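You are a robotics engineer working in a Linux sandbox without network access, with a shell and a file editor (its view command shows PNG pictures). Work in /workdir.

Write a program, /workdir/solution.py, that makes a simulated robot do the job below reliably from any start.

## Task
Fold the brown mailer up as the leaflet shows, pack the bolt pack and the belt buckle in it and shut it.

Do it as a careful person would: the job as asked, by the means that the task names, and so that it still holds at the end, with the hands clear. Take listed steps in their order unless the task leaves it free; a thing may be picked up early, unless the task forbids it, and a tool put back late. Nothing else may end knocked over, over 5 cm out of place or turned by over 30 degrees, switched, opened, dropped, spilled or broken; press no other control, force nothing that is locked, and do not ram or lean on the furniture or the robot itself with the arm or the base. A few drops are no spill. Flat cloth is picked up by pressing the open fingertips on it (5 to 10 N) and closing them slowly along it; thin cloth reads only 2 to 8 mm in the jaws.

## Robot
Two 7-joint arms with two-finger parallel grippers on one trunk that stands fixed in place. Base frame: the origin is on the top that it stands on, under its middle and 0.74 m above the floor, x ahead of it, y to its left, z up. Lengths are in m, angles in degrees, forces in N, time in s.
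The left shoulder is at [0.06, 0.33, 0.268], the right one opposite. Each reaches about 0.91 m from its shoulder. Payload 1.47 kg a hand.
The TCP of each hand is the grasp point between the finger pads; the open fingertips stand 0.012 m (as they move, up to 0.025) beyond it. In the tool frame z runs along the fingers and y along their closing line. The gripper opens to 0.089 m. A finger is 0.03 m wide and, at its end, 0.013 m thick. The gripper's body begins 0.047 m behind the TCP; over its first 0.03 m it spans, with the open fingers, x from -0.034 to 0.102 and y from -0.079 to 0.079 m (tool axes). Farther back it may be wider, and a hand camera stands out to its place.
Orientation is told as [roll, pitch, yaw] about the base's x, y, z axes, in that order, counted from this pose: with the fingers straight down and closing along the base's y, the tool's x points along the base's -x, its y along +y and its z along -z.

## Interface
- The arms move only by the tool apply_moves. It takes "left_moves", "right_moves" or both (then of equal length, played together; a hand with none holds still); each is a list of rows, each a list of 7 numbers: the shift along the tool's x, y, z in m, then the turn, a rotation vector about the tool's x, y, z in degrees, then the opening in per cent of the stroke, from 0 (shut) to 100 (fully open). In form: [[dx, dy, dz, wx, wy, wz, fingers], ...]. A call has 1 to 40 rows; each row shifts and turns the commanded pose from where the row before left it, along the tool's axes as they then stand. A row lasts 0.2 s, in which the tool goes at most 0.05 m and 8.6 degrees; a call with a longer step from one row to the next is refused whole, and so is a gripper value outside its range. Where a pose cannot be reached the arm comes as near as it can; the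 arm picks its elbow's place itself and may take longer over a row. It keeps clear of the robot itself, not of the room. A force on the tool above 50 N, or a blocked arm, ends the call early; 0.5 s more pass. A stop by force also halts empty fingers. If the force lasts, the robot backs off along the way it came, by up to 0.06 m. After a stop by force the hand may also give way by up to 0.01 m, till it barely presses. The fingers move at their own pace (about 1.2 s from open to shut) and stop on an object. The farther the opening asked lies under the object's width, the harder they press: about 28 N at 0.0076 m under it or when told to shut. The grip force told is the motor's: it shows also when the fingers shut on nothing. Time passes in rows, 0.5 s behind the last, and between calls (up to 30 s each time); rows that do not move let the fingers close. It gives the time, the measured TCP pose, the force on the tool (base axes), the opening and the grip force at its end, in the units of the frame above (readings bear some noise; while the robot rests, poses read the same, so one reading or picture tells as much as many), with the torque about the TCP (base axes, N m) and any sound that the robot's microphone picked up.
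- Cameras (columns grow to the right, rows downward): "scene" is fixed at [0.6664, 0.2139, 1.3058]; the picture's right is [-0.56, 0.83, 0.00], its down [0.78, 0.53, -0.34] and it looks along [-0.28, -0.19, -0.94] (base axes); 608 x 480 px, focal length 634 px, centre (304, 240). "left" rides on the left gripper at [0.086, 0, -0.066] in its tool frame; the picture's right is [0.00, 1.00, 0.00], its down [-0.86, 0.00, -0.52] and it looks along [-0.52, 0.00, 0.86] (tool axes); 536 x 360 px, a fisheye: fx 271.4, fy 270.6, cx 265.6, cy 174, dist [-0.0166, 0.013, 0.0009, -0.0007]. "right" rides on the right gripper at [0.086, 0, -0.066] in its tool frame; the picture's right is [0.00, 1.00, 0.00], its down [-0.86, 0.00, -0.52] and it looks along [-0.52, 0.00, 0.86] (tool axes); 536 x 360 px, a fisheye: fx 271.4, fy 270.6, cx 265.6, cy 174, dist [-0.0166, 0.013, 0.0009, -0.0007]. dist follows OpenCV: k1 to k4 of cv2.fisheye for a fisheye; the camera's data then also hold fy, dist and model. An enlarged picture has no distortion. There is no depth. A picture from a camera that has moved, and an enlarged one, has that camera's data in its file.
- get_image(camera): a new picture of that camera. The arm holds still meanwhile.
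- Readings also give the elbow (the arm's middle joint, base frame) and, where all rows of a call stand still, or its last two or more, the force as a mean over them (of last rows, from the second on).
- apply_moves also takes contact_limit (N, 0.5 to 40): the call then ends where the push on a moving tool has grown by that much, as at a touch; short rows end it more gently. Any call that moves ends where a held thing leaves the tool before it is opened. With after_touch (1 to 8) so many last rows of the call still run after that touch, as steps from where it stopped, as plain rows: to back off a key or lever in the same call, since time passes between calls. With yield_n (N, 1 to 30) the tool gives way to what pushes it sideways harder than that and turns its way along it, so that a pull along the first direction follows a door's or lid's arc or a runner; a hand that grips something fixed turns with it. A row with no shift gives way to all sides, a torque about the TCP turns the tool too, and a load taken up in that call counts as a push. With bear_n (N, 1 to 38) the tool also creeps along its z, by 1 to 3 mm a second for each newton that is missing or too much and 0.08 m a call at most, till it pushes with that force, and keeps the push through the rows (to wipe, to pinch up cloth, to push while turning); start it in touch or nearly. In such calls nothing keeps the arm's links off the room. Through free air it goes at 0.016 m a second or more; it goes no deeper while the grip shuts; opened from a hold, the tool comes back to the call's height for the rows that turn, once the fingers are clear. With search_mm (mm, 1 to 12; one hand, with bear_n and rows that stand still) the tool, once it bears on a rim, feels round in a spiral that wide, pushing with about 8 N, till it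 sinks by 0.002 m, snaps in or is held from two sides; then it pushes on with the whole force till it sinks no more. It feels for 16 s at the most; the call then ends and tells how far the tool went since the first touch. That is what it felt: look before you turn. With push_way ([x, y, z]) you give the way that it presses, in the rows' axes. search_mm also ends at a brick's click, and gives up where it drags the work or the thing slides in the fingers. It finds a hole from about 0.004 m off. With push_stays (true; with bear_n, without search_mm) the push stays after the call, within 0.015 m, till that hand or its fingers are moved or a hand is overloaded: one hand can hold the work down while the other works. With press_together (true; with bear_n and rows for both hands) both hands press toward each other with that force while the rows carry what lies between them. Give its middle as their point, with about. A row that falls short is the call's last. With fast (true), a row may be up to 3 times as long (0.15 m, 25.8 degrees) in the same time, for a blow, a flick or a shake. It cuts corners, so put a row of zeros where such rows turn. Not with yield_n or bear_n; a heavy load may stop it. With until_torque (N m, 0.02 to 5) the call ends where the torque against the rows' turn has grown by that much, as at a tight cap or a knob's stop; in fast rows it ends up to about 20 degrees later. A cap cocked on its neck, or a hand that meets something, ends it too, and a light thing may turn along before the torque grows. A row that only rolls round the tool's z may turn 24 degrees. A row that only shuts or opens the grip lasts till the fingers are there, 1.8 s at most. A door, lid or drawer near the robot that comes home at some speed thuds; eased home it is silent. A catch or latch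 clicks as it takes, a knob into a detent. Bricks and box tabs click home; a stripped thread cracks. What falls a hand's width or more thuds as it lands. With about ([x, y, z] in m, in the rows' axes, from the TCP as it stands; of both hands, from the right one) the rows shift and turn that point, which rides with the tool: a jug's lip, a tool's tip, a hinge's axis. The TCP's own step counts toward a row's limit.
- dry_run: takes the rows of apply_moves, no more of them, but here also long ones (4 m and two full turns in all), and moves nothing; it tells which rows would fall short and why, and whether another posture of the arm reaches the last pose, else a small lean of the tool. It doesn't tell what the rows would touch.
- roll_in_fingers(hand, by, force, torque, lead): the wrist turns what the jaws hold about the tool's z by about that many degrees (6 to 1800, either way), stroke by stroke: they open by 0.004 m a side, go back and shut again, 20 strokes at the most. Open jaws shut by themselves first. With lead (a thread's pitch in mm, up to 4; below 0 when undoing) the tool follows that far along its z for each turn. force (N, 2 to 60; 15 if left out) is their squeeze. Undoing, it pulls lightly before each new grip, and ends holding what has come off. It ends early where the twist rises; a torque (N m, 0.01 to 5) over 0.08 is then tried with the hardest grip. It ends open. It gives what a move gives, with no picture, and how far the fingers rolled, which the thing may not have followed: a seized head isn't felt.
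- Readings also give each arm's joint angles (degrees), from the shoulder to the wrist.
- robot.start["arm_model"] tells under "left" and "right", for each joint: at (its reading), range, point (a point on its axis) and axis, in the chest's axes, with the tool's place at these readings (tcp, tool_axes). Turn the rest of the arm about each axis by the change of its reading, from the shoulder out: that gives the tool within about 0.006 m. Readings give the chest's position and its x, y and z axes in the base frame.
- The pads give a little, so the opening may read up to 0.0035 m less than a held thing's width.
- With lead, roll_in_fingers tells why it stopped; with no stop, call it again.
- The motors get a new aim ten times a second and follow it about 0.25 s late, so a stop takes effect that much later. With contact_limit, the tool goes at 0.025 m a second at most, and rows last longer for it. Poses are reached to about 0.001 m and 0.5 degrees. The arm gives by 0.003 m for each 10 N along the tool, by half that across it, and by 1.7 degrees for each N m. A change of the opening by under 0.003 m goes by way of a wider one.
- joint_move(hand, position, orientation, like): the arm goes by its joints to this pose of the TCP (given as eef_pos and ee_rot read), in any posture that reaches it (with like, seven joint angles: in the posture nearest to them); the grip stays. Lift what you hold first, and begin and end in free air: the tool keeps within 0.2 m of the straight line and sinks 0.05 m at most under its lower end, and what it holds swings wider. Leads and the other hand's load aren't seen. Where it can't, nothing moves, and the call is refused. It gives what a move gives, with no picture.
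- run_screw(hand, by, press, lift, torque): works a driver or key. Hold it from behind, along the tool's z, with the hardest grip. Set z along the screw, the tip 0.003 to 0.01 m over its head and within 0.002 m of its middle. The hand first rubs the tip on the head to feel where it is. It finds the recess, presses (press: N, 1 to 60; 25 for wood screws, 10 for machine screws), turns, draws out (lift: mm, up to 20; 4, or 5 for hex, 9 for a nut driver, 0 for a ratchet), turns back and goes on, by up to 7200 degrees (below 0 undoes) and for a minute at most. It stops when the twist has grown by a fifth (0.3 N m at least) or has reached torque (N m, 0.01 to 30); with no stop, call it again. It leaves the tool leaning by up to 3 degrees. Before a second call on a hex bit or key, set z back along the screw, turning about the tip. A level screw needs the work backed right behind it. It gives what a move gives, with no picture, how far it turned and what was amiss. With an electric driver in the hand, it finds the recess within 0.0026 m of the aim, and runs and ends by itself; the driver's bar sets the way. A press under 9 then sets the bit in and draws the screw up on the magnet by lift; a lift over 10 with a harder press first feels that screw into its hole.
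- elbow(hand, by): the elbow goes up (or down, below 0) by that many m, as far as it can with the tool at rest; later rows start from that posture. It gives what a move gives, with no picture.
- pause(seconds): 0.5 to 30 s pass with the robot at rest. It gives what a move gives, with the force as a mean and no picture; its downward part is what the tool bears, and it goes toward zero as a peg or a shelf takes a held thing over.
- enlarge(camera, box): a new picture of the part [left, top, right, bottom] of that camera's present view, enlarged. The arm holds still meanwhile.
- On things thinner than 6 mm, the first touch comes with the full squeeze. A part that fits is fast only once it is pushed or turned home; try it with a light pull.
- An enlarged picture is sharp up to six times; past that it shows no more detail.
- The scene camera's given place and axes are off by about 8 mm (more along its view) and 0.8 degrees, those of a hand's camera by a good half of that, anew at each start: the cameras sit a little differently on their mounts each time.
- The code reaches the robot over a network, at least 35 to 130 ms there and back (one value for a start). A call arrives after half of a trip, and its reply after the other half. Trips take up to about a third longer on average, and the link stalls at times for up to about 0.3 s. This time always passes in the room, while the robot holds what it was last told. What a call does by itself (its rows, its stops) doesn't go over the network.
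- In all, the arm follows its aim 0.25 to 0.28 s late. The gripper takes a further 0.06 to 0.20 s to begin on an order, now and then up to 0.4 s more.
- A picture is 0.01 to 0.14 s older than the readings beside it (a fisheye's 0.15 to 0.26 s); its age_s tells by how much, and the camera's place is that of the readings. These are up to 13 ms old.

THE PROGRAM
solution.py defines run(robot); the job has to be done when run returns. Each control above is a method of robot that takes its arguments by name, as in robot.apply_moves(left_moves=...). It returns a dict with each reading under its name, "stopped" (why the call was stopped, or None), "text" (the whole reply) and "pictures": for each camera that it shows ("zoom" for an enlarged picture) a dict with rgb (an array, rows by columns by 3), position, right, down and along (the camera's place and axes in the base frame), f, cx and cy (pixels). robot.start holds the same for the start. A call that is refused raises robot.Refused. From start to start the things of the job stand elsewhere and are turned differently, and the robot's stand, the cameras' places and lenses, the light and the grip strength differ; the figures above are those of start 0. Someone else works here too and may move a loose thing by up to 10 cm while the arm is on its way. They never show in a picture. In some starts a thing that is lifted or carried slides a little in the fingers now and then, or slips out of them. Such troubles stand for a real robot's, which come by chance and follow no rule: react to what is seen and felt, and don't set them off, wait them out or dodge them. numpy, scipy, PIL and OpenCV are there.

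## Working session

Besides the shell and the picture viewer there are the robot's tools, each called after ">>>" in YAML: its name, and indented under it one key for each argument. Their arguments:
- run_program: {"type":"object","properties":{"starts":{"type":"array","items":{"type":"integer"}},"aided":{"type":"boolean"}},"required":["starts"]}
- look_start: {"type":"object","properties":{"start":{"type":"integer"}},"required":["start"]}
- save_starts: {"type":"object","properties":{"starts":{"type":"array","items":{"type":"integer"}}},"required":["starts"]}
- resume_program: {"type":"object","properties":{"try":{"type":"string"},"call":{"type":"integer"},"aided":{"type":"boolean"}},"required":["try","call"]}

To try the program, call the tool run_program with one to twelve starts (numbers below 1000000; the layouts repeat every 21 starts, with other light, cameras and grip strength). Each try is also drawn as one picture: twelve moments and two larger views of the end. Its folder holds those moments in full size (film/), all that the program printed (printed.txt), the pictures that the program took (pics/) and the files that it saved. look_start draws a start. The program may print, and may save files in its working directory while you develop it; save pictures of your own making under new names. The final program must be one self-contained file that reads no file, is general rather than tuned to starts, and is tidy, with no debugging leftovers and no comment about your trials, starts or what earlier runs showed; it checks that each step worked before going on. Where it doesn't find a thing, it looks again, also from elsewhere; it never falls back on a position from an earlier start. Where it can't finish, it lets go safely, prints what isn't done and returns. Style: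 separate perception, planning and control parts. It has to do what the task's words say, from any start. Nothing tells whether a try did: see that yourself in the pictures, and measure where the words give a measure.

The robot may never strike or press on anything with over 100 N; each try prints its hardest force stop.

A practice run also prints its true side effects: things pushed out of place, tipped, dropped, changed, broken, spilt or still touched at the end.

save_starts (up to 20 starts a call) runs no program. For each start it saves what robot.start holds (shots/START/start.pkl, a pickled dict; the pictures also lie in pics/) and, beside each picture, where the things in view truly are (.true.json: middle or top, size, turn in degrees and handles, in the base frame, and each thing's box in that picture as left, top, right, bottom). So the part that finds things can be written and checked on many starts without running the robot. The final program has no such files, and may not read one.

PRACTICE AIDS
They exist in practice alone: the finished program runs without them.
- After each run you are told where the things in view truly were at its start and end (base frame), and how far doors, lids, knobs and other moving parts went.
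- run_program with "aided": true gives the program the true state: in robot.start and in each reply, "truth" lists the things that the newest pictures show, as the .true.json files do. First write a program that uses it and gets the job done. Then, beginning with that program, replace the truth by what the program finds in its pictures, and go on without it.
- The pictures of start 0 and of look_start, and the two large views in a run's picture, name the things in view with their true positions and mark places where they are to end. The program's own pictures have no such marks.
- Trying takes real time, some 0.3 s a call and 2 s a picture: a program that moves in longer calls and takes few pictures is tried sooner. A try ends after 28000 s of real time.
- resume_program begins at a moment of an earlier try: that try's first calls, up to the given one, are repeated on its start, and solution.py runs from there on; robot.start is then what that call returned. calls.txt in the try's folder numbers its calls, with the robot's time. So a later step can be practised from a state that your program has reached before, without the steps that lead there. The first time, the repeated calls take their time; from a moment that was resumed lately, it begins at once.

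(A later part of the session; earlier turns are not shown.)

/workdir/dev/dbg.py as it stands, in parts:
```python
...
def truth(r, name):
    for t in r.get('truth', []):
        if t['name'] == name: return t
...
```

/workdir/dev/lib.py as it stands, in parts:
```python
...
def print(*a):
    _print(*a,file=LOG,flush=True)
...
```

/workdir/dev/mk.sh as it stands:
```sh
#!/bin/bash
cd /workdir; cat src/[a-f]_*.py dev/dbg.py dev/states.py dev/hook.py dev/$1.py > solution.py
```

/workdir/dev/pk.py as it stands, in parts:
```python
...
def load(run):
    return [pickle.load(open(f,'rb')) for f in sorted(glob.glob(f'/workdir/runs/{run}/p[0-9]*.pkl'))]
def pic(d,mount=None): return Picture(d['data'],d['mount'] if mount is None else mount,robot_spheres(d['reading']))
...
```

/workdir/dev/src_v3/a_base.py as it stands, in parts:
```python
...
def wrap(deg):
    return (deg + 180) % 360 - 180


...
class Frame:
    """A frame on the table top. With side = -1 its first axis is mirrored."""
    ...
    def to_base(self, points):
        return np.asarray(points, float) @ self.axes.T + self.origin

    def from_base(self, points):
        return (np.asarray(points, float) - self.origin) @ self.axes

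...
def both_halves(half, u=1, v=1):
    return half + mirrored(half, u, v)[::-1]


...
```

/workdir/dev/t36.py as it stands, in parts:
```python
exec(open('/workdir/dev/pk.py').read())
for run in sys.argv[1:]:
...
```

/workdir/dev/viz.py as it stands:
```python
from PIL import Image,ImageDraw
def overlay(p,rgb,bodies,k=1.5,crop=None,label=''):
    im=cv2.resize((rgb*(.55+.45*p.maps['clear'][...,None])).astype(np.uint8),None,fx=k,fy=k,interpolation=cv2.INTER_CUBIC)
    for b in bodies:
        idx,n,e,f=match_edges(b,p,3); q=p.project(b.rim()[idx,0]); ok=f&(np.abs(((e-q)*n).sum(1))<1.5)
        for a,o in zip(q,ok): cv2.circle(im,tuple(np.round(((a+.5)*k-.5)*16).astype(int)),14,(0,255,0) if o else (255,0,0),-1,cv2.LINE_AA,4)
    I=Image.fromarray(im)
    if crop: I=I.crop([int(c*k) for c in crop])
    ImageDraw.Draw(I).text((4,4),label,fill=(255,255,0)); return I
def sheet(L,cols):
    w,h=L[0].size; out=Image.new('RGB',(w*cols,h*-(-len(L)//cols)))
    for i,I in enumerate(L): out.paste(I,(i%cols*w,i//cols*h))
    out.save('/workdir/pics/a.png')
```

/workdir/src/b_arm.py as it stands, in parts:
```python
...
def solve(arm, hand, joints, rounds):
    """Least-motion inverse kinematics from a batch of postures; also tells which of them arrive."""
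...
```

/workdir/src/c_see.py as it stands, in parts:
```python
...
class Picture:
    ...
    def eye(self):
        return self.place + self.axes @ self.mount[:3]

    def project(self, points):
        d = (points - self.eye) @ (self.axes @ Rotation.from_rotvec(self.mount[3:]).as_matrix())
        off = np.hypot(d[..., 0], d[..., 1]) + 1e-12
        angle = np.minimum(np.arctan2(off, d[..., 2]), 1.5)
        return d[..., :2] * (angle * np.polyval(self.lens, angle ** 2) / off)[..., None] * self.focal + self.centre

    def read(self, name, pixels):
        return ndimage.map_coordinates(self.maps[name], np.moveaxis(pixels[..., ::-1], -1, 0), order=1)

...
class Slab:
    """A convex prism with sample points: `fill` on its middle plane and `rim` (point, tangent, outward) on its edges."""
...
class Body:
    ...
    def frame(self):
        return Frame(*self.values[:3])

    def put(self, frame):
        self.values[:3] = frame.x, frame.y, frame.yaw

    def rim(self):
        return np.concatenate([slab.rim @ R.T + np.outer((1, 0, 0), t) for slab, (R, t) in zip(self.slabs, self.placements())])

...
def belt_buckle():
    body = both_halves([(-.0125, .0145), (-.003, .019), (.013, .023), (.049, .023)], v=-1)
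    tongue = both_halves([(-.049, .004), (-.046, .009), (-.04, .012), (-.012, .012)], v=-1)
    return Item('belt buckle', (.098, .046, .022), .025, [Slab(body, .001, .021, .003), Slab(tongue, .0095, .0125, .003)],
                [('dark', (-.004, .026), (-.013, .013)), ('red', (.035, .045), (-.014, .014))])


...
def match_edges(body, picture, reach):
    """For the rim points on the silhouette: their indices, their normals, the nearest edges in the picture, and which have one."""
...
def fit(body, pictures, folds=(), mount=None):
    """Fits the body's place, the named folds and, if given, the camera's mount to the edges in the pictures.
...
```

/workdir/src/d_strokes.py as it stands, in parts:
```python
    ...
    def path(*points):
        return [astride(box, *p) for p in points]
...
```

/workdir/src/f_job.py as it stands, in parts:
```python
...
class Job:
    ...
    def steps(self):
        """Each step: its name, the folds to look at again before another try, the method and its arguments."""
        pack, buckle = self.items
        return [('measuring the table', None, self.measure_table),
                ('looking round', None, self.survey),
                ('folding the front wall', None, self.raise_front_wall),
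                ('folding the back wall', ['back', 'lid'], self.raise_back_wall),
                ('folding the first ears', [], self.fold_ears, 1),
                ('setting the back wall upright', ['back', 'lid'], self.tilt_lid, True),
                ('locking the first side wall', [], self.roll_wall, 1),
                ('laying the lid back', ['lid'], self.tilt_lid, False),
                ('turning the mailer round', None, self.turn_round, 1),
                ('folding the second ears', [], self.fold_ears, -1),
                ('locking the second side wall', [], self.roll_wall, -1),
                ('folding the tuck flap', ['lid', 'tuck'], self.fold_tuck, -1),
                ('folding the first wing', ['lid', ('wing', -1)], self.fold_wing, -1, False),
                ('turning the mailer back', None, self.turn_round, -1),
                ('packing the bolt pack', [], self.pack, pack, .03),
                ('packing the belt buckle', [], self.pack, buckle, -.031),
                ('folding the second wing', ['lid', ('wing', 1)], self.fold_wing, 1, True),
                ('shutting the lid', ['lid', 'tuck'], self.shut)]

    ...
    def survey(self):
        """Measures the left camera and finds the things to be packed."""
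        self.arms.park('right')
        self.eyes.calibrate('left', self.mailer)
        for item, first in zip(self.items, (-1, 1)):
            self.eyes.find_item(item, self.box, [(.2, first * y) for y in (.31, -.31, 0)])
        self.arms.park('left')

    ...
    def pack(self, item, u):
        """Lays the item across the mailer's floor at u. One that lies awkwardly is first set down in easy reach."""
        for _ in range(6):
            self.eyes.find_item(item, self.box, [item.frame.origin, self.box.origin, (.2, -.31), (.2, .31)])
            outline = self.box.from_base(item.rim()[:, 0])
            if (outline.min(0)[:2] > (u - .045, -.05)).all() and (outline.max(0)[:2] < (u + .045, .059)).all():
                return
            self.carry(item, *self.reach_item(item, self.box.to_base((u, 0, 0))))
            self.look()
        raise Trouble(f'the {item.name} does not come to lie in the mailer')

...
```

```bash
cd /workdir; export OMP_NUM_THREADS=1; cat > dev/t42.py <<'E'
exec(open('/workdir/dev/pk.py').read())
L=[]
for run,ks in (('044_start9',(35,36,39,45,51,59)),('044_start0',(34,35,40))):
    D=load(run)
    for k in ks:
        d=D[k-1]; p=pic(d); it=belt_buckle(); t=truth(d,'belt buckle'); it.put(Frame(*t['centre'][:2],t['yaw']))
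        c=p.project(it.frame.to_base((0,0,.01))); r=np.abs(p.project(it.rim()[:,0])-c).max()+12
        I=overlay(p,d['data']['rgb'],[it],k=4,crop=(c[0]-r,c[1]-r,c[0]+r,c[1]+r),label=f'{run[4:]} p{k}').resize((420,420)); L.append(I)
sheet(L,3)
E
python dev/t42.py
```

```text
(no output)
```

View /workdir/pics/a.png

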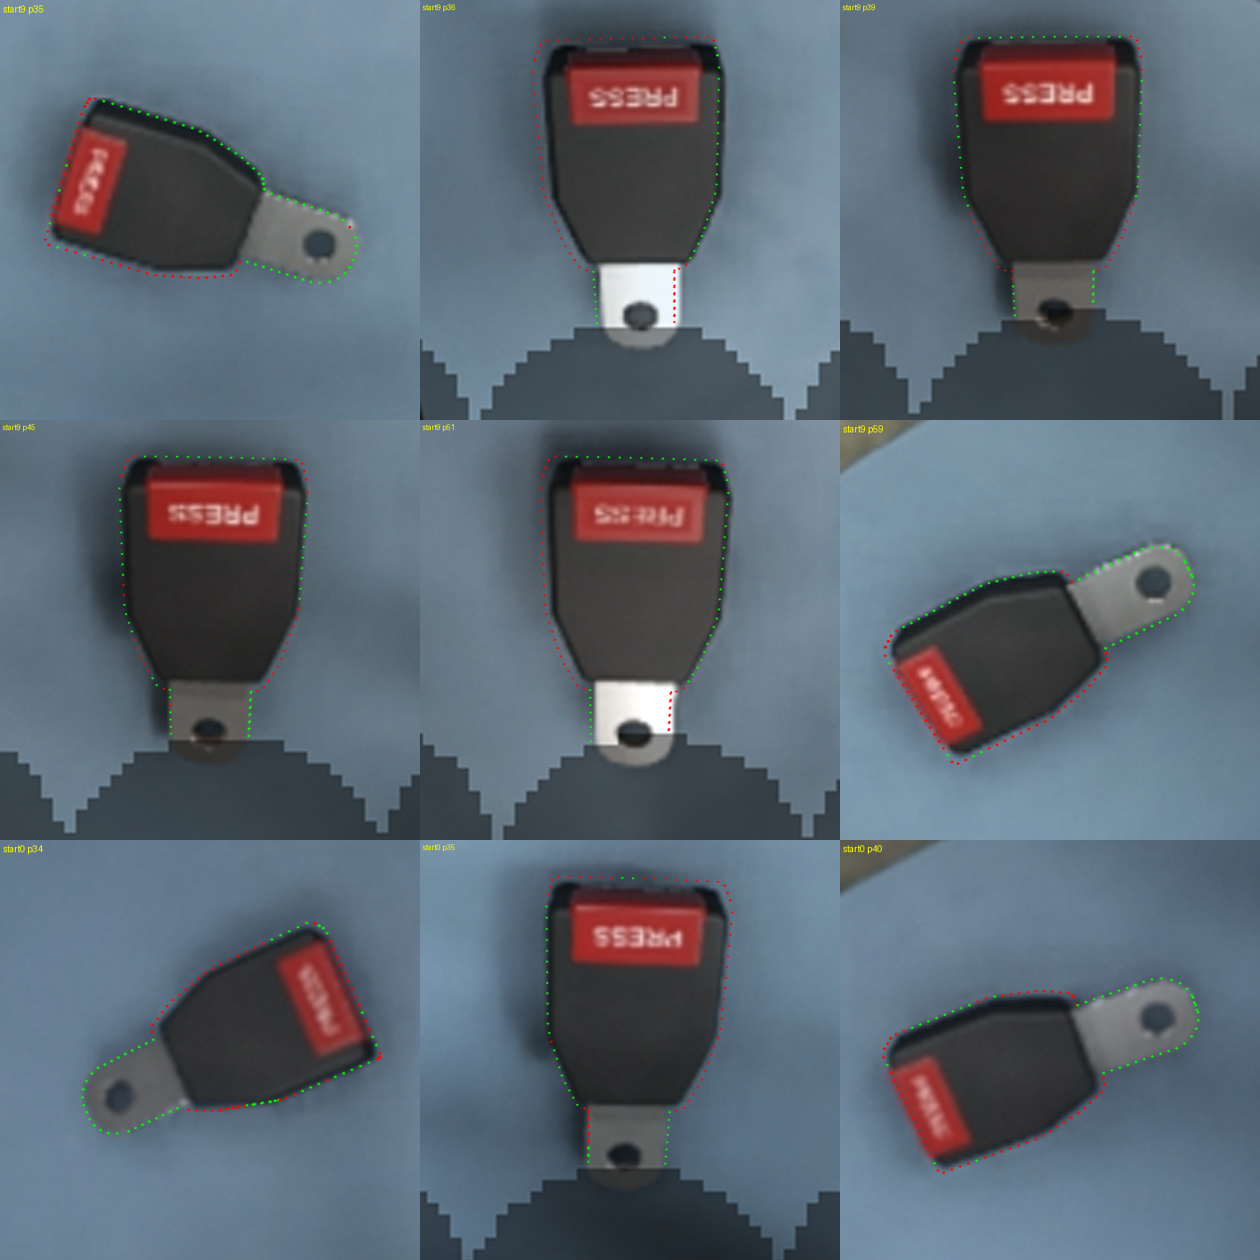

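```bash
cd /workdir; export OMP_NUM_THREADS=1; cat > dev/t43.py <<'E'
exec(open('/workdir/dev/pk.py').read())
from scipy.optimize import minimize
S=[]
for run in sorted(os.path.basename(r) for r in glob.glob('/workdir/runs/04[0-4]*')):
    for d in load(run):
        t=truth(d,'belt buckle')
        if not t or not ({'find_item','carry'}&set(d['who'])): continue
        try: p=pic(d)
        except NoWay: continue
        c=p.project(np.array(t['centre']))
        if np.linalg.norm(p.eye-t['centre'])<.4 and p.read('clear',c[None])[0]>.99: S.append((p,t,run,d['who'][1]))
print(len(S))
def make(x):
    x=x/1000
    body=both_halves([(x[0],x[1]),(x[2],x[3]),(x[4],x[5]),(x[6],x[7])],v=-1)
    tongue=both_halves([(-.049,.004),(-.046,.009),(-.04,.012),(-.012,.012)],v=-1)
    it=belt_buckle(); it.slabs=[Slab(body,x[8],x[9],.003),Slab(tongue,x[10]-.0015,x[10]+.0015,.003)]; return it
def cost(x,show=False):
    it=make(x); tot=[]; E=[];Q=[]
    for p,t,run,who in S[::1 if show else 2]:
        it.put(Frame(*t['centre'][:2],t['yaw']))
        if show:
            q=fit(it,[p]); e=it.values-[*t['centre'][:2],t['yaw']]; E.append(np.r_[Frame(0,0,t['yaw']).from_base((*e[:2],0))[:2]*1000,wrap(e[2])]); Q.append(q); continue
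        idx,n,e,f=match_edges(it,p,5); m=((e-p.project(it.rim()[idx,0]))*n).sum(1)[f]; n=n[f]
        for _ in range(3):
            w=1/(1+m**2); s=np.linalg.solve(n.T*w@n+3*np.eye(2),n.T*w@m); m2=m-n@s
        tot.append(np.mean(np.log1p(m2**2))+.03*s@s)
    if show: print('q',np.round(np.percentile(Q,[0,10,50,90]),2),'err mean',np.mean(E,0).round(1),'sd',np.std(E,0).round(1),'max',np.abs(E).max(0).round(1))
    return np.mean(tot) if tot else 0
x0=np.array([-12.5,14.5,9,22.5,45,23,49,19,1,20.5,11]); cost(np.array([-12.5,14.5,-3,19,13,23,49,23,1,21,11]),True); cost(x0,True)
x=x0.copy(); best=cost(x)
for step in (1,1,.5,.5):
    for i in range(len(x)):
        for sg in (1,-1):
            while 1:
                y=x.copy(); y[i]+=sg*step; c=cost(y)
                if c<best-1e-4: x,best=y,c
                else: break
    print(x,best)
cost(x,True)
E
time python dev/t43.py
```

```text
34
q [0.47 0.55 0.61 0.75] err mean [1.7 0.1 0.8] sd [2.2 1.1 1. ] max [5.9 2.  2.4]
q [0.64 0.66 0.76 0.83] err mean [ 1.9 -0.   0.7] sd [2.1 0.9 0.9] max [5.9 2.  2.1]
[-9.5 13.5 15.  21.5 41.  22.  52.  18.   0.  21.5 10. ] 0.32679219208287386
[-9.5 14.5 15.  21.5 44.  21.  52.  18.   0.  20.5 10. ] 0.304291683925605
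[-9.  14.5 13.  21.5 45.  21.5 52.5 16.5  1.  20.  10. ] 0.2506140955396568
[-9.5 14.  12.  21.5 45.5 21.5 53.  16.5  1.5 20.  10. ] 0.23820652952682184
q [0.59 0.65 0.89 1.  ] err mean [-1.3 -0.3 -0.2] sd [1.9 1.  0.8] max [5.3 2.1 1.8]
real	0m11.892s
user	0m9.255s
sys	0m2.500s
```

```bash
cd /workdir; export OMP_NUM_THREADS=1; cat > dev/t44.py <<'E'
exec(open('/workdir/dev/t43.py').read().split('x0=')[0])
x=np.array([-12,14,10,22,45,22.5,49,18,1,20,10.5]); it=make(x); R=[]
for p,t,run,who in S:
    it.put(Frame(*t['centre'][:2],t['yaw'])); q=fit(it,[p]); e=it.values-[*t['centre'][:2],t['yaw']]; eu=Frame(0,0,t['yaw']).from_base((*e[:2],0))[:2]*1000
    R.append((abs(eu[0]),p,it.values.copy(),f'{run[4:]} {who} q{q:.2f} e{eu.round(1)}'))
print([r[3][5:] for r in R])
L=[]
for _,p,v,label in sorted(R,key=lambda r:-r[0])[:12:2]:
    it.values[:]=v; c=p.project(it.frame.to_base((0,0,.01))); r=np.abs(p.project(it.rim()[:,0])-c).max()+12
    L.append(overlay(p,np.dstack([127+127*p.maps['thing']]*3),[it],k=4,crop=(c[0]-r,c[1]-r,c[0]+r,c[1]+r),label=label).resize((400,400)))
sheet(L,3)
E
python dev/t44.py
```

```text
34
['0 find_item q0.74 e[0.8 1.7]', '14 find_item q0.92 e[-1.5  0.8]', '9 find_item q0.96 e[-0.5 -0.8]', '0 find_item q0.80 e[3.3 0.4]', '0 find_item q0.89 e[2.1 0.3]', '0 pack q0.86 e[-1.4  0.9]', '0 find_item q0.90 e[2.3 0.5]', '0 pack q0.88 e[-1.3  1. ]', '0 find_item q0.78 e[3.6 0.2]', '0 pack q0.80 e[0.9 0.7]', '0 find_item q0.76 e[3.6 0.2]', '0 pack q0.79 e[1.5 0.5]', '12 find_item q0.86 e[2.4 0.5]', '14 find_item q0.90 e[-1.1  0.7]', '3 find_item q1.00 e[0.3 2.1]', '9 find_item q0.94 e[-0.2 -0.3]', '9 find_item q0.83 e[ 2.1 -1.4]', '9 pack q0.96 e[-1.5 -1.7]', '9 find_item q0.85 e[ 4.1 -1.4]', '9 pack q0.93 e[0.2 0.1]', '9 find_item q0.80 e[ 4.  -1.2]', '9 pack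 q0.92 e[0.2 0.4]', '9 find_item q0.87 e[ 3.7 -0.8]', '9 pack q0.90 e[0.2 0.2]', '9 find_item q0.85 e[ 2.2 -1.2]', '9 pack q0.96 e[-0.1 -1.5]', '9 find_item q0.80 e[ 2.8 -1.3]', '9 pack q0.87 e[ 1.2 -1.4]', '9 find_item q0.81 e[ 2.1 -1. ]', '9 pack q0.90 e[ 0.7 -1.5]', '9 find_item q0.75 e[-0.8 -0.3]', '9 pack q0.96 e[-0.6 -0.5]', '9 find_item q0.81 e[ 2.1 -0.8]', '9 pack q0.80 e[ 0.8 -0.9]']
```

View /workdir/pics/a.png

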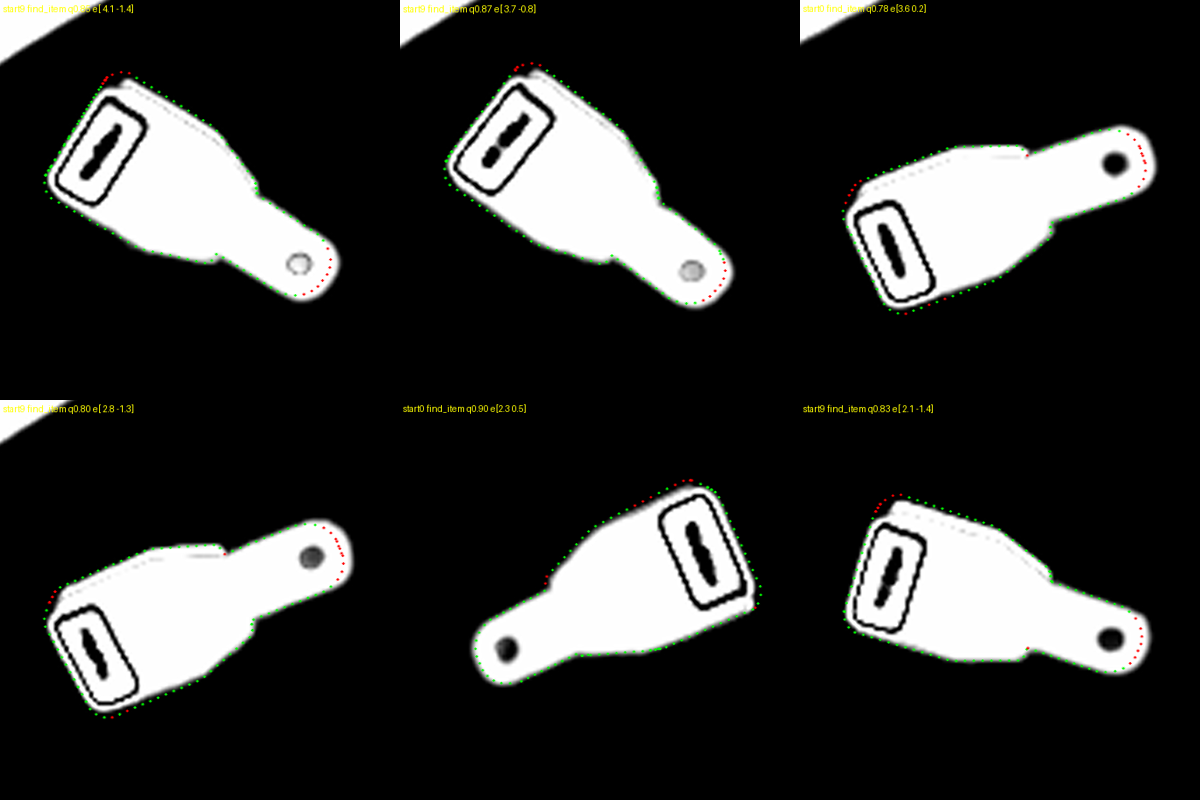

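```bash
cd /workdir; export OMP_NUM_THREADS=1 OPENBLAS_NUM_THREADS=1; python - <<'E'
p='src/c_see.py'; s=open(p).read()
s=s.replace("[(-.0125, .0145), (-.003, .019), (.013, .023), (.049, .023)]","[(-.011, .014), (.011, .022), (.045, .0225), (.0505, .0175)]")
s=s.replace("[(-.049, .004), (-.046, .009), (-.04, .012), (-.012, .012)]","[(-.0502, .004), (-.047, .0095), (-.04, .0125), (-.011, .0125)]")
s=s.replace("[Slab(body, .001, .021, .003), Slab(tongue, .0095, .0125, .003)]","[Slab(body, .001, .02, .003), Slab(tongue, .009, .012, .003)]")
open(p,'w').write(s)
E
cat > dev/t44.py <<'E'
exec(open('/workdir/dev/t43.py').read().split('x0=')[0])
make=lambda x:belt_buckle(); cost(0,True)
E
python dev/t44.py; time python dev/t19.py "[0,3,9,12]"
```

```text
34
q [0.83 0.87 0.91 0.98] err mean [ 0.4 -0.1  0.2] sd [1.6 1.  0.4] max [3.  2.1 1.1]
0 t=946 cpu=99 gap=0.018 drag -0.125 shift 0.02 (0.06, -0.02) PICK l 0 1 box PICK r 0 1 box PICK l 0 1 box PICK l 0 1 box PICK l 0 1 box PICK l 0 1 box PICK l 0 1 box Trouble in packing the belt buckle: the belt buckle does not come to lie in the mailer
PICK l 0 1 box PICK l 0 1 box PICK l 0 1 box PICK l 0 1 box PICK l 0 1 box PICK l 0 1 box Trouble in packing the belt buckle: the belt buckle does not come to lie in the mailer
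PICK l 0 1 box PICK l 0 1 box PICK l 0 1 box PICK l 0 1 box PICK l 0 1 box PICK l 0 1 box Trouble in packing the belt buckle: the belt buckle does not come to lie in the mailer
Not done: packing the belt buckle, folding the second wing, shutting the lid.
3 t=979 cpu=119 gap=0.009 drag:r=12 drag -0.125 shift 0 (0.06, -0.02) take_hold:l=10 take_hold:l=13 PICK r 0 1 box -preparr2 PICK r 35 1 spot PICK r 0 1 box PICK l 0 1 box PICK l 0 1 box PICK l 0 1 box PICK l 0 1 box Trouble in packing the belt buckle: the belt buckle does not come to lie in the mailer
PICK l 0 1 box PICK l 0 1 box PICK l 0 1 box PICK l 0 1 box PICK l 0 1 box PICK l 0 1 box Trouble in packing the belt buckle: the belt buckle does not come to lie in the mailer
PICK l 0 1 box PICK l 0 1 box PICK l 0 1 box PICK l 0 1 box PICK l 0 1 box PICK l 0 1 box Trouble in packing the belt buckle: the belt buckle does not come to lie in the mailer
Not done: packing the belt buckle, folding the second wing, shutting
9 t=941 cpu=94 gap=0.015 drag -0.125 shift 0 (0.06, -0.02) PICK l 0 -1 box PICK l 0 1 box PICK l 0 1 box PICK l 0 1 box PICK l 0 1 box PICK l 0 1 box PICK l 0 1 box Trouble in packing the belt buckle: the belt buckle does not come to lie in the mailer
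PICK l 0 1 box PICK l 0 1 box PICK l 0 1 box PICK l 0 1 box PICK l 0 1 box PICK l 0 1 box Trouble in packing the belt buckle: the belt buckle does not come to lie in the mailer
PICK l 0 1 box PICK l 0 1 box PICK l 0 1 box PICK l 0 1 box PICK l 0 1 box PICK l 0 1 box Trouble in packing the belt buckle: the belt buckle does not come to lie in the mailer
Not done: packing the belt buckle, folding the second wing, shutting the lid.
12 t=962 cpu=116 gap=0.020 drag -0.125 shift 0 (0.06, -0.02) prepare_past:l=15 PICK l 20 1 spot PICK r 0 1 box PICK l 0 -1 spot PICK r 0 1 box PICK l 0 1 box PICK l 0 1 box PICK l 0 1 box PICK l 0 1 box Trouble in packing the belt buckle: the belt buckle does not come to lie in the mailer
PICK l 0 1 box PICK l 0 1 box PICK l 0 1 box PICK l 0 1 box PICK l 0 1 box PICK l 0 1 box Trouble in packing the belt buckle: the belt buckle does not come to lie in the mailer
PICK l 0 1 box PICK l 0 1 box PICK l 0 1 box PICK l 0 1 box PICK l 0 1 box PICK l 0 1 box Trouble in packing the belt buckle: the belt buckle does not come to lie in the mailer
Not done: packing the belt buckle, folding the second wing, shutting the lid.
real	3m55.905s
user	6m17.486s
sys	0m45.925s
```

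```bash
cd /workdir; export OMP_NUM_THREADS=1 OPENBLAS_NUM_THREADS=1; sed -i 's/(outline.max(0)\[:2\] < (u + .045, .059))/(outline.max(0)[:2] < (u + .045, .064))/' src/f_job.py; grep -n "outline.max" src/f_job.py; dev/mk.sh e0; mkdir -p /tmp/snap; (nohup python dev/t19.py "[1,2,4,5,6,7,8,10,11,13,14,15,16,17,18,19,20]" > /tmp/t19.txt 2>&1 &)
```

```text
299:            if (outline.min(0)[:2] > (u - .045, -.05)).all() and (outline.max(0)[:2] < (u + .045, .064)).all():
```

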